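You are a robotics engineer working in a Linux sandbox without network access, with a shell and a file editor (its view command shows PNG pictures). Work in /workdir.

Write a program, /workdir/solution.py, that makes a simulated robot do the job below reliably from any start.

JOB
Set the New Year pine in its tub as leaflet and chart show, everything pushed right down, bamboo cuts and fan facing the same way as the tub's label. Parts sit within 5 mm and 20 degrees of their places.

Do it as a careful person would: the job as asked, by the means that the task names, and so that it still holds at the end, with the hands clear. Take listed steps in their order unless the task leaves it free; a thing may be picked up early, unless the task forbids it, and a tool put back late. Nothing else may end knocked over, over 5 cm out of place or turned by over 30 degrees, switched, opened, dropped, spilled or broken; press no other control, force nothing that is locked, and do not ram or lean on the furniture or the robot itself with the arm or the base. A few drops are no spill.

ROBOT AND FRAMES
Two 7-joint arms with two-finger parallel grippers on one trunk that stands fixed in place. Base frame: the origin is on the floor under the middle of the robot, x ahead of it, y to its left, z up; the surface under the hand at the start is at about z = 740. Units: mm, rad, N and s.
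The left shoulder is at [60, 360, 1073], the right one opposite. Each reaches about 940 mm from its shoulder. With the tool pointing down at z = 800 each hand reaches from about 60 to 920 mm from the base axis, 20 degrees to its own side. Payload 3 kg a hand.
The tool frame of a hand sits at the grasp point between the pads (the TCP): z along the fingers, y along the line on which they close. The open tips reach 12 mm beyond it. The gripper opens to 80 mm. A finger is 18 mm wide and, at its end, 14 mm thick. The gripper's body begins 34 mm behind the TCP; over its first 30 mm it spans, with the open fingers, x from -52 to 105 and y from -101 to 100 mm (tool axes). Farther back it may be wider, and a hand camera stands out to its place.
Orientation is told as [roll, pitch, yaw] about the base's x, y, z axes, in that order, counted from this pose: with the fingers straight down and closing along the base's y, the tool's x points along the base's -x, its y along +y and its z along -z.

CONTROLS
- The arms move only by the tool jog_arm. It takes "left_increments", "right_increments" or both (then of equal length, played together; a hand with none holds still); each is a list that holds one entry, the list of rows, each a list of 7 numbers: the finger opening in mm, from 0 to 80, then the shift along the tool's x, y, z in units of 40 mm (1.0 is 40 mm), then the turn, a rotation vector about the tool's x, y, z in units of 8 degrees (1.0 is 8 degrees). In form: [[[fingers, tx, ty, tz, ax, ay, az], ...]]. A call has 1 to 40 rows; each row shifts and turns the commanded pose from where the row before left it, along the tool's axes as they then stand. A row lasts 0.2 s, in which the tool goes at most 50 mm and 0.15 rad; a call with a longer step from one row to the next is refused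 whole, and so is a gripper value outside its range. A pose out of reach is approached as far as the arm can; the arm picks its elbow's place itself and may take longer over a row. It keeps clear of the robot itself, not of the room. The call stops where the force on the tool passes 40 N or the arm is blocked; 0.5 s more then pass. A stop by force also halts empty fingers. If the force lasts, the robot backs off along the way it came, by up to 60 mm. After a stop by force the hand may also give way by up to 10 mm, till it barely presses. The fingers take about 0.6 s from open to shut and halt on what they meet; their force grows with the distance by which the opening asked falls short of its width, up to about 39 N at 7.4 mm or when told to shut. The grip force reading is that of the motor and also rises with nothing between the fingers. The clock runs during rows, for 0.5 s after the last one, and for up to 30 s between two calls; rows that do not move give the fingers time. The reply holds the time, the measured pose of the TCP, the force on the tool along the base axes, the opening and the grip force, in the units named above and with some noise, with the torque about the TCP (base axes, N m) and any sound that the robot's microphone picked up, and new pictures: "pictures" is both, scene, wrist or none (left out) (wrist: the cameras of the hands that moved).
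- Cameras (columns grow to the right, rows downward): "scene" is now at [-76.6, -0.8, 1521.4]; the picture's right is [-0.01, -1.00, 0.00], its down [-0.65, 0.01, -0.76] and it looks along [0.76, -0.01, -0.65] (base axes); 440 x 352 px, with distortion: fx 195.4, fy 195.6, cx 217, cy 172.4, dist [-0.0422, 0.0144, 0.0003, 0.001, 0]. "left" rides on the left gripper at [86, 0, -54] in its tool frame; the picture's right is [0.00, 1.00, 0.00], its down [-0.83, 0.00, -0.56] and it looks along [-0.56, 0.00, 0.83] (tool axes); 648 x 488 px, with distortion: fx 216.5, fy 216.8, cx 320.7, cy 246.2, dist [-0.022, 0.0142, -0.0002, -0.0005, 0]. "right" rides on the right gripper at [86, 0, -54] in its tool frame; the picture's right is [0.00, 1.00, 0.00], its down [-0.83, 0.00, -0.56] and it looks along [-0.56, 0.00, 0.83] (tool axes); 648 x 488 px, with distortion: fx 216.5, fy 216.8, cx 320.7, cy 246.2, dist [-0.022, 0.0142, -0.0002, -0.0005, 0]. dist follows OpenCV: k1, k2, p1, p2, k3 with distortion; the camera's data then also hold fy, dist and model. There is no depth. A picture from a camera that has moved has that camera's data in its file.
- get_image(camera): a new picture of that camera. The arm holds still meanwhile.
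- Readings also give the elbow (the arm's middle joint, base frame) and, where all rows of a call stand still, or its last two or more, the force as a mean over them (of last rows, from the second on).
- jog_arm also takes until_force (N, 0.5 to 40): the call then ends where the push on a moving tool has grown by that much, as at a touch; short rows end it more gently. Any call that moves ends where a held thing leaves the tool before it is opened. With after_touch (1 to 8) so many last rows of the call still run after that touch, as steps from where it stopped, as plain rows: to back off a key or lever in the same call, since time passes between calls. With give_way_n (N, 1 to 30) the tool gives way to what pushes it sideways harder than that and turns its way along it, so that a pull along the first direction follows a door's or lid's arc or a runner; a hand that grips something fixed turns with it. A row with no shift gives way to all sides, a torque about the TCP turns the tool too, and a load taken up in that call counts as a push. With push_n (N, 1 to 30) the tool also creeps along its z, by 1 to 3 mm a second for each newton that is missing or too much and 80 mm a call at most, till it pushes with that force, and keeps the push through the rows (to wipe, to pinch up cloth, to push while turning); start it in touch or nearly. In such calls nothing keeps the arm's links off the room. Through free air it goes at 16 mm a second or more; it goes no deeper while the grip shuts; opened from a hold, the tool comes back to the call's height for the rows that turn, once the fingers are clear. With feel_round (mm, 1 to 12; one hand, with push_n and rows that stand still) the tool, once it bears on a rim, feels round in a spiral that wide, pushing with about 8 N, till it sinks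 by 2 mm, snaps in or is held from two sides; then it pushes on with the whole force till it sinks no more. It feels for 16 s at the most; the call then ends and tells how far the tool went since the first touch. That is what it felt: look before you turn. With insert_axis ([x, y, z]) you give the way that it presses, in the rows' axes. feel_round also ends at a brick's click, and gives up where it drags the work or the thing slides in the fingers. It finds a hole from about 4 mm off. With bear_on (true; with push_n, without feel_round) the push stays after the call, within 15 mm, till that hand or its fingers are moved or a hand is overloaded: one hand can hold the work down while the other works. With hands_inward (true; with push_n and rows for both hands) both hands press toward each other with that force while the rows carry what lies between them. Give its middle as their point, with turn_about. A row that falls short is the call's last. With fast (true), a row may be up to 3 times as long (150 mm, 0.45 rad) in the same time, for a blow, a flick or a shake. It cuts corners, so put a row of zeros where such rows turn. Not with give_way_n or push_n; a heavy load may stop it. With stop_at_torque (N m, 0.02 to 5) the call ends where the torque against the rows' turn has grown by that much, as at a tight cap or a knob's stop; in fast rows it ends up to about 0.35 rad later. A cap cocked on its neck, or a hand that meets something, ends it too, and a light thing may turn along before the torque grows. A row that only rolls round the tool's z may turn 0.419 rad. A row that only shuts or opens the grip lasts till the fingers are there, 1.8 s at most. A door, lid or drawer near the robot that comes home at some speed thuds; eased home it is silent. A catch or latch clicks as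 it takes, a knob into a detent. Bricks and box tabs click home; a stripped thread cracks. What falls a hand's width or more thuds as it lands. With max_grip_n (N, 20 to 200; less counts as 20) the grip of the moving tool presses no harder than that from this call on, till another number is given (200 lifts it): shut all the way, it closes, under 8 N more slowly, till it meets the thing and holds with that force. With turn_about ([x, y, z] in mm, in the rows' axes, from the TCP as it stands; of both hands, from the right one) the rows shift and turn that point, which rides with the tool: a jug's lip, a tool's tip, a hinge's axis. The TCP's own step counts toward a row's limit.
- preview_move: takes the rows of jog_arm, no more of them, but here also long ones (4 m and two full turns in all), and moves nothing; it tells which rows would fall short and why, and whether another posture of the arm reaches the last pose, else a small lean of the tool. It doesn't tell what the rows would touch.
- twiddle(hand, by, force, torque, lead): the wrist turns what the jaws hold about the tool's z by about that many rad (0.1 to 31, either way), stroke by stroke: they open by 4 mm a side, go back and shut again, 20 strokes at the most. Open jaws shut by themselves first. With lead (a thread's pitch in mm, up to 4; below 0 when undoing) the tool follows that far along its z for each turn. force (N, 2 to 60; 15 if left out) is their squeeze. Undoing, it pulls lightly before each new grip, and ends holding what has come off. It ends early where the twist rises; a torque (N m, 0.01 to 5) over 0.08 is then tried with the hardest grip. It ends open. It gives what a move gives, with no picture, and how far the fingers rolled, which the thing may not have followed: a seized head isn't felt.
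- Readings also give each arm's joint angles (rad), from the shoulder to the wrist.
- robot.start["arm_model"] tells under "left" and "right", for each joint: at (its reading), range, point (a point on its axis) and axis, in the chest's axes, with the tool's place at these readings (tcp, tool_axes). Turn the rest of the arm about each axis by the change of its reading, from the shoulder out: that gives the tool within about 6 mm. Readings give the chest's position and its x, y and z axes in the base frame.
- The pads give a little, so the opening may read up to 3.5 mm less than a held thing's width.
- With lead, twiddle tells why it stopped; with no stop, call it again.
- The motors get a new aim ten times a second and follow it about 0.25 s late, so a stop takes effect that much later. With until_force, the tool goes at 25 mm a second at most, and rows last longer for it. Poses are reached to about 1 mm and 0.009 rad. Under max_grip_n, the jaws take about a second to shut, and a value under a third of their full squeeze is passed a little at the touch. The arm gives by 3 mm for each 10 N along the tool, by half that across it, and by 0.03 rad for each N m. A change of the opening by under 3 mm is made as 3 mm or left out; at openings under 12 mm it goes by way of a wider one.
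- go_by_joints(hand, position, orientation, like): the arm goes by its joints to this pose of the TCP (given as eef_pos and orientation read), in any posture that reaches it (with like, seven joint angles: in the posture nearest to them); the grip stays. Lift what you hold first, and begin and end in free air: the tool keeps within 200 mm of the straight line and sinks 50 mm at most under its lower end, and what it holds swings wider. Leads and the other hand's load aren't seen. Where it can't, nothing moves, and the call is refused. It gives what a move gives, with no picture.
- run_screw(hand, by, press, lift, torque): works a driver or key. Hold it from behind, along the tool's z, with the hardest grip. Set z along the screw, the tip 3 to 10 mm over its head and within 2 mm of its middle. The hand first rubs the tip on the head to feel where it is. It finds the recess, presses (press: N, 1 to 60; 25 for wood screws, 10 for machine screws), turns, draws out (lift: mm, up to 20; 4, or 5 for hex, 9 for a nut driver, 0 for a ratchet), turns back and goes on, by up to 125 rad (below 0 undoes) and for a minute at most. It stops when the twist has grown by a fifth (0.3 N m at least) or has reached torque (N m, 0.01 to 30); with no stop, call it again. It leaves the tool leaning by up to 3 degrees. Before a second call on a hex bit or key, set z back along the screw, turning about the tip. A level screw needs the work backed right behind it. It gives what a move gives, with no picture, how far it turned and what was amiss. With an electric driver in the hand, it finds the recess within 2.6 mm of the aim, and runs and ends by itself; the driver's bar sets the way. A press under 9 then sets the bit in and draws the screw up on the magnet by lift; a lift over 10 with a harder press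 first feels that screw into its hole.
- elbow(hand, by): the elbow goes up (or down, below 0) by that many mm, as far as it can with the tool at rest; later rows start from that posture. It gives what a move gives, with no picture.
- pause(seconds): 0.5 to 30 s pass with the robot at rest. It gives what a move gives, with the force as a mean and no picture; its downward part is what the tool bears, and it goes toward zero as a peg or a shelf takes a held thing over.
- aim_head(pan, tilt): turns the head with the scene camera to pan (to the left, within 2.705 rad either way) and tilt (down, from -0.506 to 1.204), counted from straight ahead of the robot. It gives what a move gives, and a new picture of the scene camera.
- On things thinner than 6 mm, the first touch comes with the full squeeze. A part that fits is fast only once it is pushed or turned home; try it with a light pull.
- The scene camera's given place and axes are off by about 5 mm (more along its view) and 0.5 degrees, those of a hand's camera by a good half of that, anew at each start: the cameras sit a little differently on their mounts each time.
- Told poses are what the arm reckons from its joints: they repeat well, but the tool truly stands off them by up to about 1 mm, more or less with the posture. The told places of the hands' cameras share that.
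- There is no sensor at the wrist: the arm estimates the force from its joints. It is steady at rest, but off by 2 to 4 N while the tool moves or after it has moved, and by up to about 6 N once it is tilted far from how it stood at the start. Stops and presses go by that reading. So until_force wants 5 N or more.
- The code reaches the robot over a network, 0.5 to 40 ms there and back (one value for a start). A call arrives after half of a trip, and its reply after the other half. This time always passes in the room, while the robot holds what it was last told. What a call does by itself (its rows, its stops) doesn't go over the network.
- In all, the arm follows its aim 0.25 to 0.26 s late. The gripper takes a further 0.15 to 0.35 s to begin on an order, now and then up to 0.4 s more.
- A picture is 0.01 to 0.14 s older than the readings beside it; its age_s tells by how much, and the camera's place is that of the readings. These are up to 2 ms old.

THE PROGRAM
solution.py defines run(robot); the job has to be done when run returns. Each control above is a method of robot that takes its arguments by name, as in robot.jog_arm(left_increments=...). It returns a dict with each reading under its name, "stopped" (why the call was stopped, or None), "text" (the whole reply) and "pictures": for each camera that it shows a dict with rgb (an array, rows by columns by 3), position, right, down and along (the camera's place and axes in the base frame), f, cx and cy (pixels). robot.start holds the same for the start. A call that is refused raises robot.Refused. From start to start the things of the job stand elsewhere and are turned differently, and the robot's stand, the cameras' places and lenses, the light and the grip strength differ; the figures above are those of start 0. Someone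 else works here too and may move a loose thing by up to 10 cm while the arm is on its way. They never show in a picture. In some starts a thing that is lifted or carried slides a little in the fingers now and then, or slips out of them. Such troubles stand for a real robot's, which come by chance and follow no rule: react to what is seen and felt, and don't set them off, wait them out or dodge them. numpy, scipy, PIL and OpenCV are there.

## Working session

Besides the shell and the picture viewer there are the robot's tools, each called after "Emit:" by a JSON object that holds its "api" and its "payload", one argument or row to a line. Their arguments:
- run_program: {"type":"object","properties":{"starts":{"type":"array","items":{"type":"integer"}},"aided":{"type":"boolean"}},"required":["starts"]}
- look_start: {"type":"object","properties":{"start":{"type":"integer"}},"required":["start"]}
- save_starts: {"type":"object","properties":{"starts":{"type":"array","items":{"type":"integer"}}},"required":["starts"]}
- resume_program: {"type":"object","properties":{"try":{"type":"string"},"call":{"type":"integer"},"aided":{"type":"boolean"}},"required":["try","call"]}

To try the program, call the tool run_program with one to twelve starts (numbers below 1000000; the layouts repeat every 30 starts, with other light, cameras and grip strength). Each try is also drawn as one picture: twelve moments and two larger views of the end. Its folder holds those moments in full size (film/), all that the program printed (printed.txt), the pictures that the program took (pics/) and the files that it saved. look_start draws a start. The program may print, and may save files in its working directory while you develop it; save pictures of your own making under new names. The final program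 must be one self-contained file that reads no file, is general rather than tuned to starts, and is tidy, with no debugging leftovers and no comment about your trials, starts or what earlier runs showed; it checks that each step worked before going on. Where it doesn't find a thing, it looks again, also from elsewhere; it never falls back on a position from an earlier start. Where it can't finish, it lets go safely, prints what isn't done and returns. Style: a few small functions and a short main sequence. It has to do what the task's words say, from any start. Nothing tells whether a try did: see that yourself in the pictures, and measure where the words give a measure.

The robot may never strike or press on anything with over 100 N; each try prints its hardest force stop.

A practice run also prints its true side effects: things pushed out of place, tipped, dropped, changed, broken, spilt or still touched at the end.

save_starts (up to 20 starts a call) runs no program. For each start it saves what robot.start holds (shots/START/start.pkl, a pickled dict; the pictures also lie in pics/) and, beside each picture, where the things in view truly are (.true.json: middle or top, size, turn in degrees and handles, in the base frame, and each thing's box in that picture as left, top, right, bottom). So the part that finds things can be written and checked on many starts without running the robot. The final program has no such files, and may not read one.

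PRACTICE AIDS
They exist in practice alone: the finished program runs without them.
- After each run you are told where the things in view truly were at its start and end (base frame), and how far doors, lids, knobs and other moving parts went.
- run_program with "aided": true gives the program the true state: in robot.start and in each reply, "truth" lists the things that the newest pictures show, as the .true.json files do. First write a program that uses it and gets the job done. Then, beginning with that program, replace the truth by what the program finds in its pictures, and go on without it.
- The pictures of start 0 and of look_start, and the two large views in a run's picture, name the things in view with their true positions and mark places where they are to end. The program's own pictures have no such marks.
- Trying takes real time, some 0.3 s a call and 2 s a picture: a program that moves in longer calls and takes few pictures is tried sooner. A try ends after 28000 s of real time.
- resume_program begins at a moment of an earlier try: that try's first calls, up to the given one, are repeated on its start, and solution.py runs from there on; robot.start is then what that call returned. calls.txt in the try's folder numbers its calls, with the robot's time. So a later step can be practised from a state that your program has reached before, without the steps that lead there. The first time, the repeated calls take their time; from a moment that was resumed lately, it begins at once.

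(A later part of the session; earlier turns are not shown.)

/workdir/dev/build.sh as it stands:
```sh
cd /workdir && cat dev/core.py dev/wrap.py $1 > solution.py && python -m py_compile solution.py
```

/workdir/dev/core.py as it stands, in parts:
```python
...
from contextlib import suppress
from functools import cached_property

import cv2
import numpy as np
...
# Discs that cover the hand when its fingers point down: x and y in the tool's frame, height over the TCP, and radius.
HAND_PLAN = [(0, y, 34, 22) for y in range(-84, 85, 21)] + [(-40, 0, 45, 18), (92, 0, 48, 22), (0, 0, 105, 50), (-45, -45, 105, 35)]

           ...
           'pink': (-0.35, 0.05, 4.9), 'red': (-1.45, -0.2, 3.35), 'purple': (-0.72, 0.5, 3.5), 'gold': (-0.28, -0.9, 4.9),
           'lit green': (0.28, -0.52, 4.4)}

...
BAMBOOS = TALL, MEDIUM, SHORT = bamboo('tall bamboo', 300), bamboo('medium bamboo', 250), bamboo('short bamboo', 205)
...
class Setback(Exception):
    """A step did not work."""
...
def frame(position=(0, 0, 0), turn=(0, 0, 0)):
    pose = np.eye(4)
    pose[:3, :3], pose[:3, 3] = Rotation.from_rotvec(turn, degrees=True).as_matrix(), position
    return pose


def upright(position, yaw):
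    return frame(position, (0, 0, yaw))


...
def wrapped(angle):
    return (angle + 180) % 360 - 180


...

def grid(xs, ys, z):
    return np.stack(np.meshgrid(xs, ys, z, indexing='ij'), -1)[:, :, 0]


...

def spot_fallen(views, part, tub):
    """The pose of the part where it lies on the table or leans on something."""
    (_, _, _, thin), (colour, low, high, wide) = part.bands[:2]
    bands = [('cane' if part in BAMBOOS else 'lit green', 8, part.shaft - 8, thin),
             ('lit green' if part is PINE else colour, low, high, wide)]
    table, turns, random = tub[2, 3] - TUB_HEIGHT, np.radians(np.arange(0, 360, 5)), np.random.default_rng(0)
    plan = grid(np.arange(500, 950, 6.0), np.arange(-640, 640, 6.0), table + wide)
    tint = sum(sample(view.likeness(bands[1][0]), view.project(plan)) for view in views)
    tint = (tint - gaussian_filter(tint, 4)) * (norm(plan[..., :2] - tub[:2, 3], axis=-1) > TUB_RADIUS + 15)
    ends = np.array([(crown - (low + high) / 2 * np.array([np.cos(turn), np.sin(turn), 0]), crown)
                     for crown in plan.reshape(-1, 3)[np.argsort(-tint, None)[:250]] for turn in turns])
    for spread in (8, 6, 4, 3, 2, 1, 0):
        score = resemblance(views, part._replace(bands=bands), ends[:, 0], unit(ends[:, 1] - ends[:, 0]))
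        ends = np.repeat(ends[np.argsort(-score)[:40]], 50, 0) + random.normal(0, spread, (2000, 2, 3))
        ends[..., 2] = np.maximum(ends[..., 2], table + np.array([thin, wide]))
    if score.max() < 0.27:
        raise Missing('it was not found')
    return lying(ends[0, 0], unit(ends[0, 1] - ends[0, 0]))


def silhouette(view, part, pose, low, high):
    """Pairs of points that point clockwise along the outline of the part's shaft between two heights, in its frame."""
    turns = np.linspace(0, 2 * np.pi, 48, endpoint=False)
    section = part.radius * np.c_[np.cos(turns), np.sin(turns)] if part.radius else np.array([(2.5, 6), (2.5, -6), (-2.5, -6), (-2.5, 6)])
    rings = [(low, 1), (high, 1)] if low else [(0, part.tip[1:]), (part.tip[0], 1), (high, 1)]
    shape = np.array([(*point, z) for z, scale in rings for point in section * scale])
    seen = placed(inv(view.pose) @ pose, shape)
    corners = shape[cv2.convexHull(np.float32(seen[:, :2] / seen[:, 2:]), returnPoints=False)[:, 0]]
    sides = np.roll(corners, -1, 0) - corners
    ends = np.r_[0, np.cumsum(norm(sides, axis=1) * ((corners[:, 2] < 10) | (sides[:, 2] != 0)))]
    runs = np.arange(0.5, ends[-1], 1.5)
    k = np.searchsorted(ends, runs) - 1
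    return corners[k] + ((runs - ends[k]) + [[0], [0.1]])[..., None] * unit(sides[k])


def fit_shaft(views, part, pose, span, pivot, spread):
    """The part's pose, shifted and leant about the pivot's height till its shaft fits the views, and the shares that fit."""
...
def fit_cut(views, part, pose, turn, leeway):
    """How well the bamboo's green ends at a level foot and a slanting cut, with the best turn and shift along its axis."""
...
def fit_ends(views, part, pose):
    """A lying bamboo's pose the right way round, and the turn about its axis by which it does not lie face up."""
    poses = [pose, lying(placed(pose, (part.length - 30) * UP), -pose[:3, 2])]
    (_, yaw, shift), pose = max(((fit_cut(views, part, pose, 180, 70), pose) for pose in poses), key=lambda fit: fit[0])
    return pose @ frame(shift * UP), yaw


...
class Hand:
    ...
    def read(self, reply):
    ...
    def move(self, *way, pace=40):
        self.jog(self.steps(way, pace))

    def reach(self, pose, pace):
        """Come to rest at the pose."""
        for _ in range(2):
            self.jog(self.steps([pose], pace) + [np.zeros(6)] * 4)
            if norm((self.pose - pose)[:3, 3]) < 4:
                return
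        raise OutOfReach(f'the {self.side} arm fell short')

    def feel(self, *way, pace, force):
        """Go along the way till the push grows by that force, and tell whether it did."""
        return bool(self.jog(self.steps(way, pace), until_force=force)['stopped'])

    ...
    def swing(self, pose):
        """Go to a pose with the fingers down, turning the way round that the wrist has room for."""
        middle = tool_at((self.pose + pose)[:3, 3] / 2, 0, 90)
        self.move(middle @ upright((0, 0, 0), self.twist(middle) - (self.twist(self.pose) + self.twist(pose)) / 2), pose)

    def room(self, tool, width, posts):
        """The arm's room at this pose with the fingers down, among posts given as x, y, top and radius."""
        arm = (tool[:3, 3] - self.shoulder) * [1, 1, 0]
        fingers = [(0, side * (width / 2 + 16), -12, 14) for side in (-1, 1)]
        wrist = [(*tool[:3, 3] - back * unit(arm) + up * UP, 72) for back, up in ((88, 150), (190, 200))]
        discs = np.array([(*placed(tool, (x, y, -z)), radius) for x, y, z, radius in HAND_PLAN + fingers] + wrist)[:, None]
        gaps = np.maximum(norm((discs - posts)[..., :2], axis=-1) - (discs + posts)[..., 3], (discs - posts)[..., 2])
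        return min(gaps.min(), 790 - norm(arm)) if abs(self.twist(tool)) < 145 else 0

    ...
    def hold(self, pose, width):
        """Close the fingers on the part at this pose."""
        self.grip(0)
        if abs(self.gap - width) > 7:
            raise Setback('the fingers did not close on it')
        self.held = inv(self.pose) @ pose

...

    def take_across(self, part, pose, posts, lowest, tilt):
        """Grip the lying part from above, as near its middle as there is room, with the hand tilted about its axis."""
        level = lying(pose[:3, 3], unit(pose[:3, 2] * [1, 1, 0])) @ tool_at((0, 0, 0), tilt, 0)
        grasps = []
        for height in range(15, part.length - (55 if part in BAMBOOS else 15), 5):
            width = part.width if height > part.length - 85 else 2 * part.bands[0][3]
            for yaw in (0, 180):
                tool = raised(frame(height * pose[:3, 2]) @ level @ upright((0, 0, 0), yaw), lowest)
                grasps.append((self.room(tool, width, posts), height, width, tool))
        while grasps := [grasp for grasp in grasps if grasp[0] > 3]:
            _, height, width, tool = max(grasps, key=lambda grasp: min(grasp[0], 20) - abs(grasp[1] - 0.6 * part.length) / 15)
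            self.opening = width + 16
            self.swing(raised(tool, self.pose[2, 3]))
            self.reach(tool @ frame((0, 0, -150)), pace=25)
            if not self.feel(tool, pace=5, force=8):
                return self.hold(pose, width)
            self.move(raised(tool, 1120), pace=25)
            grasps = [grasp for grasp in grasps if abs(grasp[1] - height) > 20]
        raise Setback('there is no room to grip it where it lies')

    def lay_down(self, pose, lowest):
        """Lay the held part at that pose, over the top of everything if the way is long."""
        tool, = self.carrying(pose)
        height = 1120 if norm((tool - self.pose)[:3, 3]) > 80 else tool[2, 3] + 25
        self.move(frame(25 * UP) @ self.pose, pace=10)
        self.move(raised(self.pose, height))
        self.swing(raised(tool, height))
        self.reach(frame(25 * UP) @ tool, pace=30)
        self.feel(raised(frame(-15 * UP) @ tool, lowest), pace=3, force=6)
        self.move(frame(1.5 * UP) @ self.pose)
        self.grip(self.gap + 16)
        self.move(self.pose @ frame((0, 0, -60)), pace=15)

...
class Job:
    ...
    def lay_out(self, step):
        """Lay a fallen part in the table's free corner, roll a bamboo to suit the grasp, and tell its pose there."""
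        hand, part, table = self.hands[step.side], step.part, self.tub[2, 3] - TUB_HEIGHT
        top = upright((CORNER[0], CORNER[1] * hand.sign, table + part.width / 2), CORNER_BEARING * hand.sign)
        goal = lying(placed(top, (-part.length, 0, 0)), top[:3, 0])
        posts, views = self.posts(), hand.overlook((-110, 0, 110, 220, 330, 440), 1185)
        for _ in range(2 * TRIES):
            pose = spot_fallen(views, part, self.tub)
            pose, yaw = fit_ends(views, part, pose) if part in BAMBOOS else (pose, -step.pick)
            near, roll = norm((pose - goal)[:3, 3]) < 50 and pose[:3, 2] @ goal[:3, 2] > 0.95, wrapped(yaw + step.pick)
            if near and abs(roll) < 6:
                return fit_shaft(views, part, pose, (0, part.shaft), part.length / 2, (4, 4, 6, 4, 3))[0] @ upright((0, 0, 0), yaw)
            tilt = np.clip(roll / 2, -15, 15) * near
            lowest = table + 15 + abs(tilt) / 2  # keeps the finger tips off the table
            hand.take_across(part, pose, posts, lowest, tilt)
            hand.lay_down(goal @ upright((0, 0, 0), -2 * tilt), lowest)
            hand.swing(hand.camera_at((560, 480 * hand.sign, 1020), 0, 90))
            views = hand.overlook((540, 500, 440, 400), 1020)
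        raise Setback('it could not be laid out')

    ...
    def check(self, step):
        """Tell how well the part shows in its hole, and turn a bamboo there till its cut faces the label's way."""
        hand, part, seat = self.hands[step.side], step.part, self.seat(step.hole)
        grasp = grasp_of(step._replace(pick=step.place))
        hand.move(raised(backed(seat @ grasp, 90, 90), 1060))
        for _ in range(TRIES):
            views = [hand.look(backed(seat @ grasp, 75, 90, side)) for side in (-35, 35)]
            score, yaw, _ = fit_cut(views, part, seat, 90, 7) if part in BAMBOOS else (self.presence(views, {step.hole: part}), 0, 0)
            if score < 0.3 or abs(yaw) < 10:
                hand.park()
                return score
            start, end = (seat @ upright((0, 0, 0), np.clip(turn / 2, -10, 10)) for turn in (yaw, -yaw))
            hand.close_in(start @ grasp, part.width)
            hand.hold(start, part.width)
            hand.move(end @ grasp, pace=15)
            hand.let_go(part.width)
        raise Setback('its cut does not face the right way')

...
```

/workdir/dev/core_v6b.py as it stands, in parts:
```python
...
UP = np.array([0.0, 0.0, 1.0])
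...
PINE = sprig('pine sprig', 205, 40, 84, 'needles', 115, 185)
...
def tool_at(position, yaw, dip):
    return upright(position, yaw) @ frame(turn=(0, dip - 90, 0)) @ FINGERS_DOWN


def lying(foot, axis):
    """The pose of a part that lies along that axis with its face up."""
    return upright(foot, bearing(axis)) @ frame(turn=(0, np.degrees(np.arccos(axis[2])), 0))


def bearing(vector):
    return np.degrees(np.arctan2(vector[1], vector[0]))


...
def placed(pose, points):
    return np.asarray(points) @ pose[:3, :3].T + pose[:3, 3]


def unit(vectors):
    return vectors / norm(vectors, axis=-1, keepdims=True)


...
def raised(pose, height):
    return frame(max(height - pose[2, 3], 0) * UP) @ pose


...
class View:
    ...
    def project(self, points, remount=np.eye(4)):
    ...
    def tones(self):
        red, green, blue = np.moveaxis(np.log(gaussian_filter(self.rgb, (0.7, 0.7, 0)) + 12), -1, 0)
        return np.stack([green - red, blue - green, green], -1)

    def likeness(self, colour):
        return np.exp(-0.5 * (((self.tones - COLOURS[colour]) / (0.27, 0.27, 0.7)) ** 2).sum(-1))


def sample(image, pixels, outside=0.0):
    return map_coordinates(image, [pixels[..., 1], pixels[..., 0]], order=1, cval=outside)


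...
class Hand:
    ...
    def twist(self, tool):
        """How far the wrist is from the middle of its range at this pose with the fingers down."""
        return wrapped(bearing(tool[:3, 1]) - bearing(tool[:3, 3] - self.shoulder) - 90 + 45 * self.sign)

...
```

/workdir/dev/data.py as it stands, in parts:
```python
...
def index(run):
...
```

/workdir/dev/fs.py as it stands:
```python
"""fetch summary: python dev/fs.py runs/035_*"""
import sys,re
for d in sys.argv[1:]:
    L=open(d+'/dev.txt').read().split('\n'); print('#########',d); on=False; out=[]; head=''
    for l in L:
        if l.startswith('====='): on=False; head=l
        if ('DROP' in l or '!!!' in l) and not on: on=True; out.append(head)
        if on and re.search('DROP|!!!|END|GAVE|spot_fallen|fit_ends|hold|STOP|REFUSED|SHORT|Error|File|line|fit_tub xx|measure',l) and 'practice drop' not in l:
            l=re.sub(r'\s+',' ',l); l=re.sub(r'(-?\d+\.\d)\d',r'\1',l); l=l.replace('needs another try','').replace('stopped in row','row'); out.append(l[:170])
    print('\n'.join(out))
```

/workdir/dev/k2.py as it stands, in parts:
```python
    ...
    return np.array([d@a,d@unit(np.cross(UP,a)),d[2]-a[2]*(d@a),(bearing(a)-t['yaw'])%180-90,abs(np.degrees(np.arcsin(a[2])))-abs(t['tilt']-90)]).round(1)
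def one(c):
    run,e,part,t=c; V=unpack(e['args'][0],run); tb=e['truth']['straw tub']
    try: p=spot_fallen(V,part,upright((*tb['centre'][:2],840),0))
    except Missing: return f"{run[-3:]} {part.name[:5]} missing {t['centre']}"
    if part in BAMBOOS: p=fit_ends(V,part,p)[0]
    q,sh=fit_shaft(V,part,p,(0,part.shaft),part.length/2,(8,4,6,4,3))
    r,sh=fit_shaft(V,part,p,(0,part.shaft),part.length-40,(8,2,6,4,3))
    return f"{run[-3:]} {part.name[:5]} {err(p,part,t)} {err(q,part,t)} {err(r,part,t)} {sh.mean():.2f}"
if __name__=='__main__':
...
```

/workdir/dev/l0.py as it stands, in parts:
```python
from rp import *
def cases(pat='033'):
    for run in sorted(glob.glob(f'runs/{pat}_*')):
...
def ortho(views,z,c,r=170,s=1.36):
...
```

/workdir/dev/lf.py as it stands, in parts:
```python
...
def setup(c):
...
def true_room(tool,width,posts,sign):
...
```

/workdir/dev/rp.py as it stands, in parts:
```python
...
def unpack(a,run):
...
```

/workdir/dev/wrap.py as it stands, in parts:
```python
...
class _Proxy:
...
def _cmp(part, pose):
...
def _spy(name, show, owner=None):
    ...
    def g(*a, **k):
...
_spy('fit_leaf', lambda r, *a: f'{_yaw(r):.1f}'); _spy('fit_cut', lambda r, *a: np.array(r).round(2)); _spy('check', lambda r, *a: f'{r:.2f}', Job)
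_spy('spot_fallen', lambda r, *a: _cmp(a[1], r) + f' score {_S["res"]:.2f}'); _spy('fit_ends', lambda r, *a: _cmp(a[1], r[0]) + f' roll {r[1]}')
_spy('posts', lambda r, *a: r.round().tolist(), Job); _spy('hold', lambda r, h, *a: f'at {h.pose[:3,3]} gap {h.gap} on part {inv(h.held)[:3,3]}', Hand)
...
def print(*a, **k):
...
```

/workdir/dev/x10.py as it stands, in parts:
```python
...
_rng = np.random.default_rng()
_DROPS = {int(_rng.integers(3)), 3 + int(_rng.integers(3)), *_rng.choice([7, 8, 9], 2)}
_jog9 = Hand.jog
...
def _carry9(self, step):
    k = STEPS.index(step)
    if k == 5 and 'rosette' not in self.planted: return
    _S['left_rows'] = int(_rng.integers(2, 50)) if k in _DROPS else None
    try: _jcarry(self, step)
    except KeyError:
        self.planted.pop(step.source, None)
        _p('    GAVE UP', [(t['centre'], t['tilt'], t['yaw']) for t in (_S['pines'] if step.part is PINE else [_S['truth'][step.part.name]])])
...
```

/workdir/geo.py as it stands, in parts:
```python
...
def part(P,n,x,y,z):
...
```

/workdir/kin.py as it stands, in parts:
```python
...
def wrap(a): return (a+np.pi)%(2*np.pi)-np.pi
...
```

```bash
cd /workdir && python - <<'E'
s=open('dev/core.py').read()
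s=s.replace("""    return np.stack(np.meshgrid(xs, ys, z, indexing='ij'), -1)[:, :, 0]""","""    return np.stack(np.meshgrid(xs, ys, zs, indexing='ij'), -1).squeeze()""").replace("def grid(xs, ys, z):","def grid(xs, ys, zs):")
s=s.replace("np.arange(-640, 640, 6.0), table + wide)","np.arange(-640, 640, 6.0), table + wide + np.arange(0, 50, 22))").replace("gaussian_filter(tint, 4)","gaussian_filter(tint, (4, 4, 0))").replace("np.argsort(-tint, None)[:250]","np.argsort(-tint, None)[:500]")
open('dev/core.py','w').write(s)
s=open('dev/k2.py').read()
s=s.replace("    if part in BAMBOOS: p=fit_ends(V,part,p)[0]\n","")
s=s.replace("    r,sh=fit_shaft(V,part,p,(0,part.shaft),part.length-40,(8,2,6,4,3))\n","    r=q\n    if part in BAMBOOS: r,sh=fit_shaft(V,part,fit_ends(V,part,q)[0],(0,part.shaft),part.length/2,(4,4,6,4,3))\n").replace("{sh.mean():.2f}","{sh.mean():.2f} {S[0]:.2f}")
s=s.replace("def one(c):","S=[0]; _r=core.resemblance\ndef res(*a,**k):\n    r=_r(*a,**k); S[0]=r.max(); return r\ncore.resemblance=res\ndef one(c):").replace("missing {t['centre']}","missing {t['centre']} {S[0]:.2f}")
open('dev/k2.py','w').write(s)
E
time python dev/k2.py | sed 's/  */ /g'
```

```text
184 mediu [34.3 0.8 4.3 -0.6 2.7] [-12.6 1.5 1.3 1.4 5.2] [-0.5 -2.2 2.8 4.3 14.1] 0.36 0.75
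185 mediu [10.2 -1.8 5.1 -0.3 2.6] [47.9 -3.7 -4.3 2. 0.7] [ 9.5 2.2 -2.9 0.8 2.1] 0.46 0.70
187 mediu [-23. -0.2 6.9 -0.5 0.1] [ 3.8 -0.1 -1.3 -0.4 0.3] [ 5.5 -0.1 -1.4 -0.4 0.3] 0.65 0.80
180 pine [-3. 0.2 -1.3 0. 3.5] [-0.8 -0.6 0.7 -0.2 0. ] [-0.8 -0.6 0.7 -0.2 0. ] 0.87 0.28
182 pine missing [709.0, 172.0, 776.0] 0.26
183 pine [ 5.3 0.4 -0.4 1.1 0.3] [ 0.4 -1. -1.1 -0. 0.1] [ 0.4 -1. -1.1 -0. 0.1] 0.98 0.34
184 pine [-0.9 -2.9 1.5 -1.3 2.1] [ 1.9 -1.4 -2.5 0.1 2.9] [ 1.9 -1.4 -2.5 0.1 2.9] 0.77 0.33
187 pine [ 7. -3.1 2.9 -3.2 0.8] [ 0. -0.7 0.8 -0.6 0. ] [ 0. -0.7 0.8 -0.6 0. ] 0.89 0.40
188 pine [ 4.7 -1.1 0.8 0.2 0.7] [ 0.6 -1.6 -0.3 -0.1 0.2] [ 0.6 -1.6 -0.3 -0.1 0.2] 0.99 0.32
190 pine [7.1 2.3 0.3 2.2 0.4] [ 0.2 0.3 -0.8 0.4 0.2] [ 0.2 0.3 -0.8 0.4 0.2] 0.95 0.35
192 pine [5.4 0.9 0.1 1.2 0. ] [ 0.7 -0.1 -0.7 0.3 0.7] [ 0.7 -0.1 -0.7 0.3 0.7] 0.78 0.29
180 plum [ 3.6 -0.6 3.3 0.6 4.6] [ 0.5 -1.5 -1. -0.2 0.4] [ 0.5 -1.5 -1. -0.2 0.4] 0.88 0.54
182 plum [ 0.8 -0.2 1.5 1. 7.7] [1.1 0.4 2. 0.8 3.8] [1.1 0.4 2. 0.8 3.8] 0.92 0.44
183 plum [ 4.5 -0.2 2.7 -1.1 4.4] [-1. -0.7 -1.9 -2.4 -0.3] [-1. -0.7 -1.9 -2.4 -0.3] 0.43 0.34
184 plum [5.6 0.4 3.7 1.8 2.1] [ 1.4 -1. 2.4 0.1 0.1] [ 1.4 -1. 2.4 0.1 0.1] 0.62 0.39
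185 plum [5. 2.4 1.4 2.4 2.1] [ 1. 0.8 -0.2 0.2 0.1] [ 1. 0.8 -0.2 0.2 0.1] 0.76 0.43
187 plum [3.7 1.3 3.6 1.6 3.3] [-0.2 0. 0. 0.2 0.2] [-0.2 0. 0. 0.2 0.2] 1.00 0.48
191 plum [ 9.3 2.2 6.3 3.6 12.8] [1.6 3.1 3.4 2. 6.5] [1.6 3.1 3.4 2. 6.5] 0.66 0.49
185 purpl [ 1.6 -0.2 4.3 -6.4 3.8] [-1.3 0.1 1.6 -6.7 3.8] [-1.3 0.1 1.6 -6.7 3.8] 0.61 0.40
184 red b [2.3 1.4 1.1 4. 0.8] [-0.8 0.6 0.5 2.7 -0. ] [-0.8 0.6 0.5 2.7 -0. ] 0.89 0.55
188 red b [-2.2 -0. -6.2 0.3 2. ] [-1.7 -0.9 -8.2 -1.7 2.7] [-1.7 -0.9 -8.2 -1.7 2.7] 0.85 0.39
189 red b [ 1.9 0.5 2.2 0. -1.6] [ 1.5 1.8 0.3 -0.5 -0.1] [ 1.5 1.8 0.3 -0.5 -0.1] 0.71 0.39
211 red b [ 8.9 -0.3 4.7 7. -1.6] [ 1.9 -0.1 1.2 6.2 -0.8] [ 1.9 -0.1 1.2 6.2 -0.8] 0.97 0.58
181 short [-24.6 1.8 5.3 1. 0.3] [-5.5 0.8 -2. 0.1 0.6] [ 6.3 0.8 -2.1 0.1 0.8] 0.62 0.64
180 tall [-26.1 1.9 4.6 1.9 1.5] [-6.4 3.6 5.8 -6.3 9.3] [ 3.5 2.5 4.3 -4. 6. ] 0.48 0.58
t74 tall [-30.6 0.9 4.4 -0.1 0.8] [-18.3 -1.2 0.1 -0.2 0.4] [ 8.6 -1.1 0.4 -0.2 0.2] 0.67 0.57
t74 tall [-29.9 0.7 4.5 -0.1 0.8] [-17.9 -1.2 0.4 -0.2 0.2] [ 9. -1.1 0.5 -0.2 0.2] 0.67 0.59
t74 tall [-29.4 -0.6 2.6 -0.2 0.7] [ 2. 0.6 0.6 -0.5 0.2] [56. -0.7 0.6 -0.4 0.3] 0.69 0.60
t74 tall [-31.9 -0.2 2.7 -0.3 0.5] [ 2.4 0.7 1. -0.5 0.2] [56. -0.7 1. -0.4 0.3] 0.70 0.61
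t74 tall [-31.9 -0.2 2.8 -0.7 2. ] [ 2. 0.6 1.4 -0.4 0.2] [56.4 -0.6 1.4 -0.3 0.3] 0.70 0.61
210 tall [22.8 0.9 6. 0. 0. ] [ 5.5 -0.7 -0.7 -0.4 0.1] [ 5.2 -0.7 -0.6 -0.4 0.1] 0.69 0.77
210 tall [38.6 0.6 3.7 -1.4 1.9] [ 25.9 2.8 -10.5 -0.5 0.2] [ 6.5 -3. -11.5 -0.6 0.3] 0.57 0.68
real	1m35.389s
user	2m51.304s
sys	0m8.141s
```

```bash
cd /workdir && cat > dev/lh.py <<'E'
from lf import *
import lf
def room(s,tool,width,posts,plan,wr,fg,reach):
    arm=(tool[:3,3]-s.shoulder)*[1,1,0]
    fingers=[(0,side*(width/2+fg[0]),-12,fg[1]) for side in (-1,1)]
    wrist=[(*tool[:3,3]-back*unit(arm)+up*UP,r) for back,up,r in wr]
    discs=np.array([(*placed(tool,(x,y,-z)),radius) for x,y,z,radius in plan+fingers]+wrist)[:,None]
    gaps=np.maximum(norm((discs-posts)[...,:2],axis=-1)-(discs+posts)[...,3],(discs-posts)[...,2])
    return min(gaps.min(),reach-norm(arm)) if abs(s.twist(tool))<145 else 0
class H(Hand):
    def __init__(s,sign): s.sign=sign; s.shoulder=np.array([60,360*sign,1073])
def prog(c,skews,need,drop,*m):
    part,mid,ax,posts,sign=setup(c); hand=H(sign); out=[]
    for f in (1,-1):
        pose=lying(mid-f*ax*part.length/2,f*ax); G=[]
        for h in range(12,part.length-(50 if part in BAMBOOS else 10),6):
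            width=part.width if h>part.length-85 else 2*part.bands[0][3]
            for yw,sk in product((0,180),skews):
                tool=raised(tool_at(placed(pose,h*UP),bearing(pose[:3,2])+yw+sk,90),755); G.append((room(hand,tool,width+abs(sk)*.4,posts,*m),h,width+abs(sk)*.4,tool,sk))
        log=[]
        while G:=[g for g in G if g[0]>need]:
            _,h,width,tool,sk=max(G,key=lambda g:min(g[0],20)-abs(g[1]-.6*part.length)/15-abs(g[4])/3); r=true_room(tool,width,posts,sign)
            BL=lf.BL; lf.BL=[([0,0,0],[1,1,1])]; r2=true_room(tool,width,posts,sign); lf.BL=BL; log.append((h,sk,round(r),round(r2)))
            if r>0: break
            G=[g for g in G if abs(g[1]-h)>drop]
        out.append(log)
    return out
P1=[(0,y,34,20) for y in np.linspace(-82,82,9)]+[(-40,0,45,16),(92,0,48,19),(0,0,105,47),(-45,-45,112,32)]
def ev(a):
    R=[prog(c,*a) for c in C]; ok=np.array([[bool(l) and l[-1][2]>0 for l in r] for r in R])
    s=f"{a[:3]} {ok.mean():.2f} touches {sum(x[2]<=0 for r in R for l in r for x in l)} with posts {[x[3] for r in R for l in r for x in l if x[3]<=1]}"
    return s,[(c['run'][5:],c['part']['name'][:6],r) for c,r,o in zip(C,R,ok) if not o.all()]
if __name__=='__main__':
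    from multiprocessing import Pool
    W=((88,160,60),(180,200,62))
    R=Pool(2).map(ev,[((0,),2,15,P1,W,(14,13),800),((0,25,-25),2,15,P1,W,(14,13),800),((0,18,-18,35,-35),2,15,P1,W,(14,13),800),((0,15,-15,30,-30,45,-45),2,15,P1,W,(14,13),800)])
    for s,_ in R: print(s)
    print(*R[2][1],sep='\n')
E
python dev/lh.py
cat > dev/k3.py <<'E'
from k2 import *
for run,e,part,t in C:
    if part is PINE:
        V=unpack(e['args'][0],run); a=np.radians(t['yaw']+90); ax=np.array([np.cos(a),np.sin(a),0]); c=np.array(t['centre']); o=[]
        for s in (1,-1):
            P=c+s*ax*np.linspace(15,80,14)[:,None,None]+np.cross(UP,ax)*np.linspace(-10,10,5)[:,None]+8*UP
            T=np.array([[sample(v.tones[...,k],v.project(P),np.nan).ravel() for v in V] for k in range(3)]).reshape(3,-1); o.append((np.nanmedian(T,1),np.nanstd(T,1)))
        print(run[-3:],*max(o,key=lambda x:x[0][0]))
E
python dev/k3.py
```

```text
((0,), 2, 15) 0.70 touches 19 with posts [-3, -2, 0, 1, 1, -1]
((0, 25, -25), 2, 15) 0.76 touches 35 with posts [-3, 0, -3, -3, -2, -3, -3, -1, -5, -1, 0, 1, 1]
((0, 18, -18, 35, -35), 2, 15) 0.77 touches 31 with posts [-3, 0, -2, -2, -3, 0, 1, 1]
((0, 15, -15, 30, -30, 45, -45), 2, 15) 0.78 touches 29 with posts [-3, 0, -2, -1, -3, 1, -3, 1]
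('023_start74', 'short ', [[], []])
('024_start90', 'pine s', [[], []])
('024_start92', 'plum b', [[(114, 0, -4, 7), (168, -35, -16, 10), (30, 0, -3, -3), (96, 18, 0, 0)], [(66, 0, -2, 7), (156, 0, -6, -2), (18, -35, -10, 10), (96, 18, -4, -2), (126, -18, -10, -3), (42, -18, -6, 2)]])
('024_start93', 'short ', [[(12, -18, 7, 7)], []])
('032_start157', 'pine s', [[(12, 0, -6, 1), (30, 18, -11, 6)], [(192, 0, -15, 2), (174, 18, -13, 6)]])
('033_start180', 'tall b', [[], []])
('033_start181', 'short ', [[(12, 0, 7, 7)], []])
('033_start184', 'medium', [[], []])
('033_start185', 'medium', [[(198, 18, -16, 4)], [(30, 18, -10, 7), (12, 0, 7, 7)]])
('033_start185', 'purple', [[], []])
('035_start189', 'pine s', [[], []])
('035_start189', 'red be', [[], []])
('035_start191', 'plum b', [[(108, 0, -4, 10), (126, 0, -2, 10), (144, 0, -8, 10), (162, 0, -7, 10), (90, -18, 0, 10)], [(72, 0, 6, 10)]])
180 [ 0.33 -0.44  4.11] [0.17 0.19 0.33]
182 [ 0.09 -0.6   3.74] [0.35 0.13 0.4 ]
183 [ 0.28 -0.4   4.13] [0.38 0.13 0.43]
184 [ 0.3  -0.44  4.03] [0.11 0.14 0.35]
187 [ 0.26 -0.52  3.88] [0.18 0.11 0.47]
188 [ 0.28 -0.57  3.87] [0.13 0.15 0.34]
190 [ 0.37 -0.55  3.83] [0.21 0.12 0.55]
192 [ 0.24 -0.52  4.04] [0.16 0.13 0.41]
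```

```bash
cd /workdir && sed -i "s/'lit green': (0.28, -0.52, 4.4)/'lit green': (0.28, -0.52, 4.2)/" dev/core.py && cat > dev/k4.py <<'E'
from k2 import *
import k2
N=[(run,e,part,t) for run,e,part,t in cases() if not t or t['tilt']>150 or part is PINE]+[c for c in C if c[2] is PINE and '033' not in c[0]]
src=open('dev/core.py').read(); a=src.index('def spot_fallen'); exec(src[a:src.index('def silhouette')].replace('0.27','0.0'),core.__dict__)
def one(c):
    run,e,part,t=c; V=unpack(e['args'][0],run); tb=e['truth']['straw tub']; p=core.spot_fallen(V,part,upright((*tb['centre'][:2],840),0)); s=k2.S[0]
    q,sh=fit_shaft(V,part,p,(0,part.shaft),part.length/2,(8,4,6,4,3))
    return f"{run[-3:]} {part.name[:5]} {s:.2f} sh {sh.mean():.2f} {placed(p,(0,0,part.length/2)).round()} {t and t['centre']}"
from multiprocessing import Pool
print(*sorted(Pool(2).map(one,N),key=lambda s:s[4:14]),sep='\n')
E
python dev/k4.py
```

```text
181 gold  0.23 sh 0.54 [636. 156. 758.] None
183 mediu 0.22 sh 0.18 [ 834. -148.  816.] None
186 mediu 0.25 sh 0.24 [828. -89. 810.] None
185 pine  0.21 sh 0.18 [ 791. -377.  820.] None
186 pine  0.21 sh 0.31 [774. -66. 767.] None
181 pine  0.22 sh 0.48 [767.  42. 807.] None
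180 pine  0.24 sh 0.40 [ 787. -392.  822.] [751.0, -258.0, 805.0]
182 pine  0.25 sh 0.87 [713. 170. 772.] [709.0, 172.0, 776.0]
192 pine  0.28 sh 0.78 [571. 156. 760.] [566.0, 154.0, 760.0]
188 pine  0.30 sh 0.99 [684. 112. 760.] [679.0, 113.0, 760.0]
184 pine  0.32 sh 0.77 [ 777. -137.  761.] [779.0, -135.0, 760.0]
183 pine  0.33 sh 0.98 [ 630. -148.  759.] [624.0, -148.0, 760.0]
190 pine  0.33 sh 0.95 [612. 158. 760.] [604.0, 156.0, 760.0]
187 pine  0.39 sh 0.89 [607. 159. 763.] [600.0, 162.0, 760.0]
181 plum  0.20 sh 0.26 [620.  44. 788.] None
186 plum  0.20 sh 0.41 [663.  48. 821.] None
182 purpl 0.06 sh 0.43 [ 769. -279.  821.] [562.0, 113.0, 788.0]
183 purpl 0.10 sh 0.45 [ 790. -301.  803.] None
180 purpl 0.11 sh 0.46 [ 831. -242.  798.] None
181 purpl 0.11 sh 0.43 [ 774. -284.  819.] None
184 purpl 0.15 sh 0.34 [1007.   54.  811.] None
187 purpl 0.15 sh 0.30 [985.  53. 819.] None
186 purpl 0.18 sh 0.48 [961. 189. 765.] None
187 red b 0.10 sh 0.15 [720.  41. 768.] None
180 red b 0.13 sh 0.23 [792.  40. 766.] None
183 red b 0.13 sh 0.22 [774.  20. 764.] None
185 red b 0.13 sh 0.22 [705.  95. 768.] None
181 red b 0.14 sh 0.31 [693. -31. 829.] None
182 red b 0.17 sh 0.22 [749. -72. 814.] None
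186 red b 0.17 sh 0.21 [760. -88. 827.] None
182 short 0.35 sh 0.33 [787. 221. 809.] None
```

```bash
cd /workdir && cat > dev/k5.py <<'E'
from k2 import *
ims=[]
for run,e,part,t in C:
    if part is PINE and run[-3:] in('183','192','184','180'):
        V=unpack(e['args'][0],run); a=np.radians(t['yaw']+90); ax=np.array([np.cos(a),np.sin(a),0]); c=np.array(t['centre'])
        P=c+ax*np.arange(-120,120,.5)[None,:,None]+np.cross(UP,ax)*np.arange(-45,45,.5)[:,None,None]
        A=np.nan_to_num(np.nanmedian([[sample(v.rgb[...,k],v.project(P),np.nan) for k in range(3)] for v in V],0)).transpose(1,2,0)
        B=np.mean([sample(v.likeness('lit green'),v.project(P)) for v in V],0)[...,None]*[255,255,255]
        ims.append(np.hstack([A,B]).clip(0,255).astype(np.uint8))
Image.fromarray(np.vstack(ims)).save('/tmp/a.png')
E
python dev/k5.py
```

```text
(no output)
```

View /tmp/a.png

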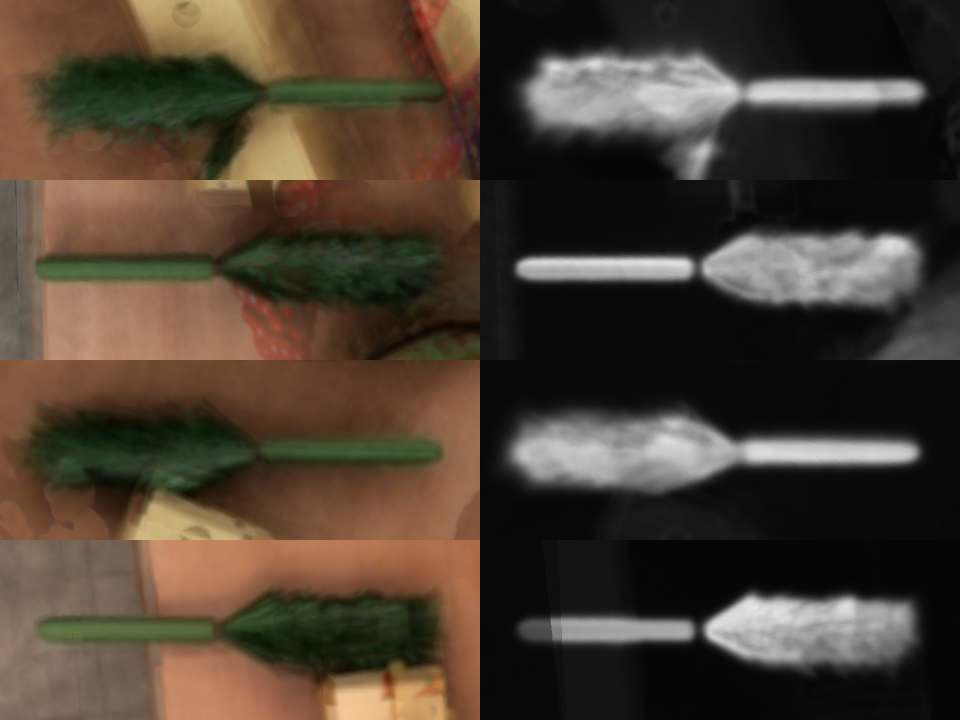

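```bash
cd /workdir && sed -i "s/    run,e,part,t=c; V=/    run,e,part,t=c; part=PARTS[part.name]; V=/" dev/k2.py dev/k4.py && python dev/k4.py | grep -v "red b\|purpl"
```

```text
181 gold  0.23 sh 0.54 [636. 156. 758.] None
183 mediu 0.22 sh 0.18 [ 834. -148.  816.] None
186 mediu 0.25 sh 0.24 [828. -89. 810.] None
185 pine  0.21 sh 0.32 [683. 155. 757.] None
186 pine  0.21 sh 0.38 [719. -55. 806.] None
181 pine  0.22 sh 0.17 [691. 105. 773.] None
182 pine  0.55 sh 0.87 [712. 169. 778.] [709.0, 172.0, 776.0]
187 pine  0.57 sh 0.89 [606. 163. 766.] [600.0, 162.0, 760.0]
192 pine  0.58 sh 0.78 [572. 155. 760.] [566.0, 154.0, 760.0]
188 pine  0.60 sh 0.99 [685. 113. 761.] [679.0, 113.0, 760.0]
190 pine  0.60 sh 0.95 [604. 158. 761.] [604.0, 156.0, 760.0]
184 pine  0.64 sh 0.77 [ 780. -138.  765.] [779.0, -135.0, 760.0]
180 pine  0.65 sh 0.87 [ 750. -257.  807.] [751.0, -258.0, 805.0]
183 pine  0.65 sh 0.98 [ 626. -150.  761.] [624.0, -148.0, 760.0]
181 plum  0.20 sh 0.26 [620.  44. 788.] None
186 plum  0.20 sh 0.41 [663.  48. 821.] None
182 short 0.35 sh 0.33 [787. 221. 809.] None
```

```bash
cd /workdir; python - <<'E'
s=open('dev/core.py').read()
a=s.index("HAND_PLAN = "); b=s.index("\n",a)
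s=s[:a]+"HAND_PLAN = [(0, y, 34, 20) for y in np.linspace(-82, 82, 9)] + [(-40, 0, 45, 18), (92, 0, 48, 21), (0, 0, 105, 49), (-45, -45, 112, 34)]"+s[b:]
s=s.replace("side * (width / 2 + 16), -12, 14)","side * (width / 2 + 15), -12, 13)").replace("up * UP, 72) for back, up in ((88, 150), (190, 200))","up * UP, 64) for back, up in ((88, 156), (180, 196))").replace("790 - norm(arm)","800 - norm(arm)")
a=s.index("    def take_across("); b=s.index("    def lay_down(")
s=s[:a]+'''    def take_across(self, part, pose, posts, lowest, tilt):
        """Grip the lying part from above, as squarely and as near its middle as there is room, tilted about its axis."""
        level = lying(pose[:3, 3] - 4 * UP, unit(pose[:3, 2] * [1, 1, 0])) @ tool_at((0, 0, 0), tilt, 0)
        grasps = []
        for height, flip, skew in product(range(12, part.length - (55 if part in BAMBOOS else 10), 6), (0, 180), (0, -20, 20)):
            width = part.width if height > part.length - 85 else 2 * part.bands[0][3]
            square = raised(frame(height * pose[:3, 2]) @ level @ upright((0, 0, 0), flip), lowest)
            room = self.room(square @ upright((0, 0, 0), skew), width + abs(skew) / 3, posts)
            if room > 2:
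                grasps.append((min(room, 20) - abs(height - 0.6 * part.length) / 15 - abs(skew) / 2, height, skew, width, square))
        while grasps:
            _, height, skew, width, square = max(grasps, key=lambda grasp: grasp[0])
            tool, self.opening = square @ upright((0, 0, 0), skew), width + 16 + abs(skew) / 3
            self.swing(raised(tool, self.pose[2, 3]))
            self.reach(tool @ frame((0, 0, -120)), pace=25)
            self.feel(tool, pace=4, force=8)
            if norm((self.pose - tool)[:3, 3]) < 6:
                return self.hold(tool @ inv(square) @ pose, width)  # the closing fingers turn it square
            self.move(raised(tool, 1120), pace=25)
            grasps = [grasp for grasp in grasps if abs(grasp[1] - height) > 15]
        raise Setback('there is no room to grip it where it lies')

'''+s[b:]
s=s.replace("from functools import cached_property\n","from functools import cached_property\nfrom itertools import product\n")
old=s[s.index("            pose = spot_fallen(views, part, self.tub)\n"):s.index("            tilt = np.clip(roll / 2")]
new='''            pose = spot_fallen(views, part, self.tub)
            pose = fit_ends(views, part, pose) if part in BAMBOOS else pose
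            near = norm((pose - goal)[:3, 3]) < 50 and pose[:3, 2] @ goal[:3, 2] > 0.95
            if near:
                pose, _ = fit_shaft(views, part, pose, (0, part.shaft), part.length / 2, (6, 4, 6, 4, 3))
            roll = wrapped(fit_cut(views, part, pose, 180, 14)[1] + step.pick) if part in BAMBOOS else 0
            if near and abs(roll) < 8:
                return pose @ upright((0, 0, 0), roll - step.pick)
'''
s=s.replace(old,new)
s=s.replace('''"""A lying bamboo's pose the right way round, and the turn about its axis by which it does not lie face up."""''','''"""A lying bamboo's pose the right way round, shifted along its axis to where its ends are."""''')
s=s.replace("(_, yaw, shift), pose = max(((fit_cut(views, part, pose, 180, 70)","(_, _, shift), pose = max(((fit_cut(views, part, pose, 180, 70)").replace("return pose @ frame(shift * UP), yaw","return pose @ frame(shift * UP)")
s=s.replace("if score < 0.3 or abs(yaw) < 10:","if score < 0.3 or abs(yaw) < 12:")
open('dev/core.py','w').write(s)
w=open('dev/wrap.py').read()
w=w.replace("_spy('fit_ends', lambda r, *a: _cmp(a[1], r[0]) + f' roll {r[1]}')","_spy('fit_ends', lambda r, *a: _cmp(a[1], r))")
open('dev/wrap.py','w').write(w)
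x=open('dev/x10.py').read()
x=x.replace("_DROPS = {int(_rng.integers(3)), 3 + int(_rng.integers(3)), *_rng.choice([7, 8, 9], 2)}","_DROPS = {*_rng.choice(3, 2), 3 + int(_rng.integers(3)), *_rng.choice([7, 8, 9], 2)}").replace("_rng.integers(2, 50)","_rng.integers(2, 40)")
open('dev/x10.py','w').write(x)
f=open('dev/fs.py').read()
f=f.replace("spot_fallen|fit_ends|hold|STOP|REFUSED|SHORT|Error|File|line|fit_tub xx|measure","spot_fallen|hold|STOP|REFUSED|Error|File|line|fit_cut xx").replace("l[:170]","l[:130]").replace("l=re.sub(r'(-?\\d+\\.\\d)\\d',r'\\1',l);","l=re.sub(r'lean \\[.*?\\] yaw \\S+ ','',l); l=re.sub(r'(-?\\d+)\\.\\d*(?=[ \\],])',r'\\1',l);")
open('dev/fs.py','w').write(f)
E
sed -n '/def lay_out/,/def fetch/p' dev/core.py; sh dev/build.sh dev/x10.py
```

```text
    def lay_out(self, step):
        """Lay a fallen part in the table's free corner, roll a bamboo to suit the grasp, and tell its pose there."""
        hand, part, table = self.hands[step.side], step.part, self.tub[2, 3] - TUB_HEIGHT
        top = upright((CORNER[0], CORNER[1] * hand.sign, table + part.width / 2), CORNER_BEARING * hand.sign)
        goal = lying(placed(top, (-part.length, 0, 0)), top[:3, 0])
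        posts, views = self.posts(), hand.overlook((-110, 0, 110, 220, 330, 440), 1185)
        for _ in range(2 * TRIES):
            pose = spot_fallen(views, part, self.tub)
            pose = fit_ends(views, part, pose) if part in BAMBOOS else pose
            near = norm((pose - goal)[:3, 3]) < 50 and pose[:3, 2] @ goal[:3, 2] > 0.95
            if near:
                pose, _ = fit_shaft(views, part, pose, (0, part.shaft), part.length / 2, (6, 4, 6, 4, 3))
            roll = wrapped(fit_cut(views, part, pose, 180, 14)[1] + step.pick) if part in BAMBOOS else 0
            if near and abs(roll) < 8:
                return pose @ upright((0, 0, 0), roll - step.pick)
            tilt = np.clip(roll / 2, -15, 15) * near
            lowest = table + 15 + abs(tilt) / 2  # keeps the finger tips off the table
            hand.take_across(part, pose, posts, lowest, tilt)
            hand.lay_down(goal @ upright((0, 0, 0), -2 * tilt), lowest)
            hand.swing(hand.camera_at((560, 480 * hand.sign, 1020), 0, 90))
            views = hand.overlook((540, 500, 440, 400), 1020)
        raise Setback('it could not be laid out')

    def fetch(self, step):
```

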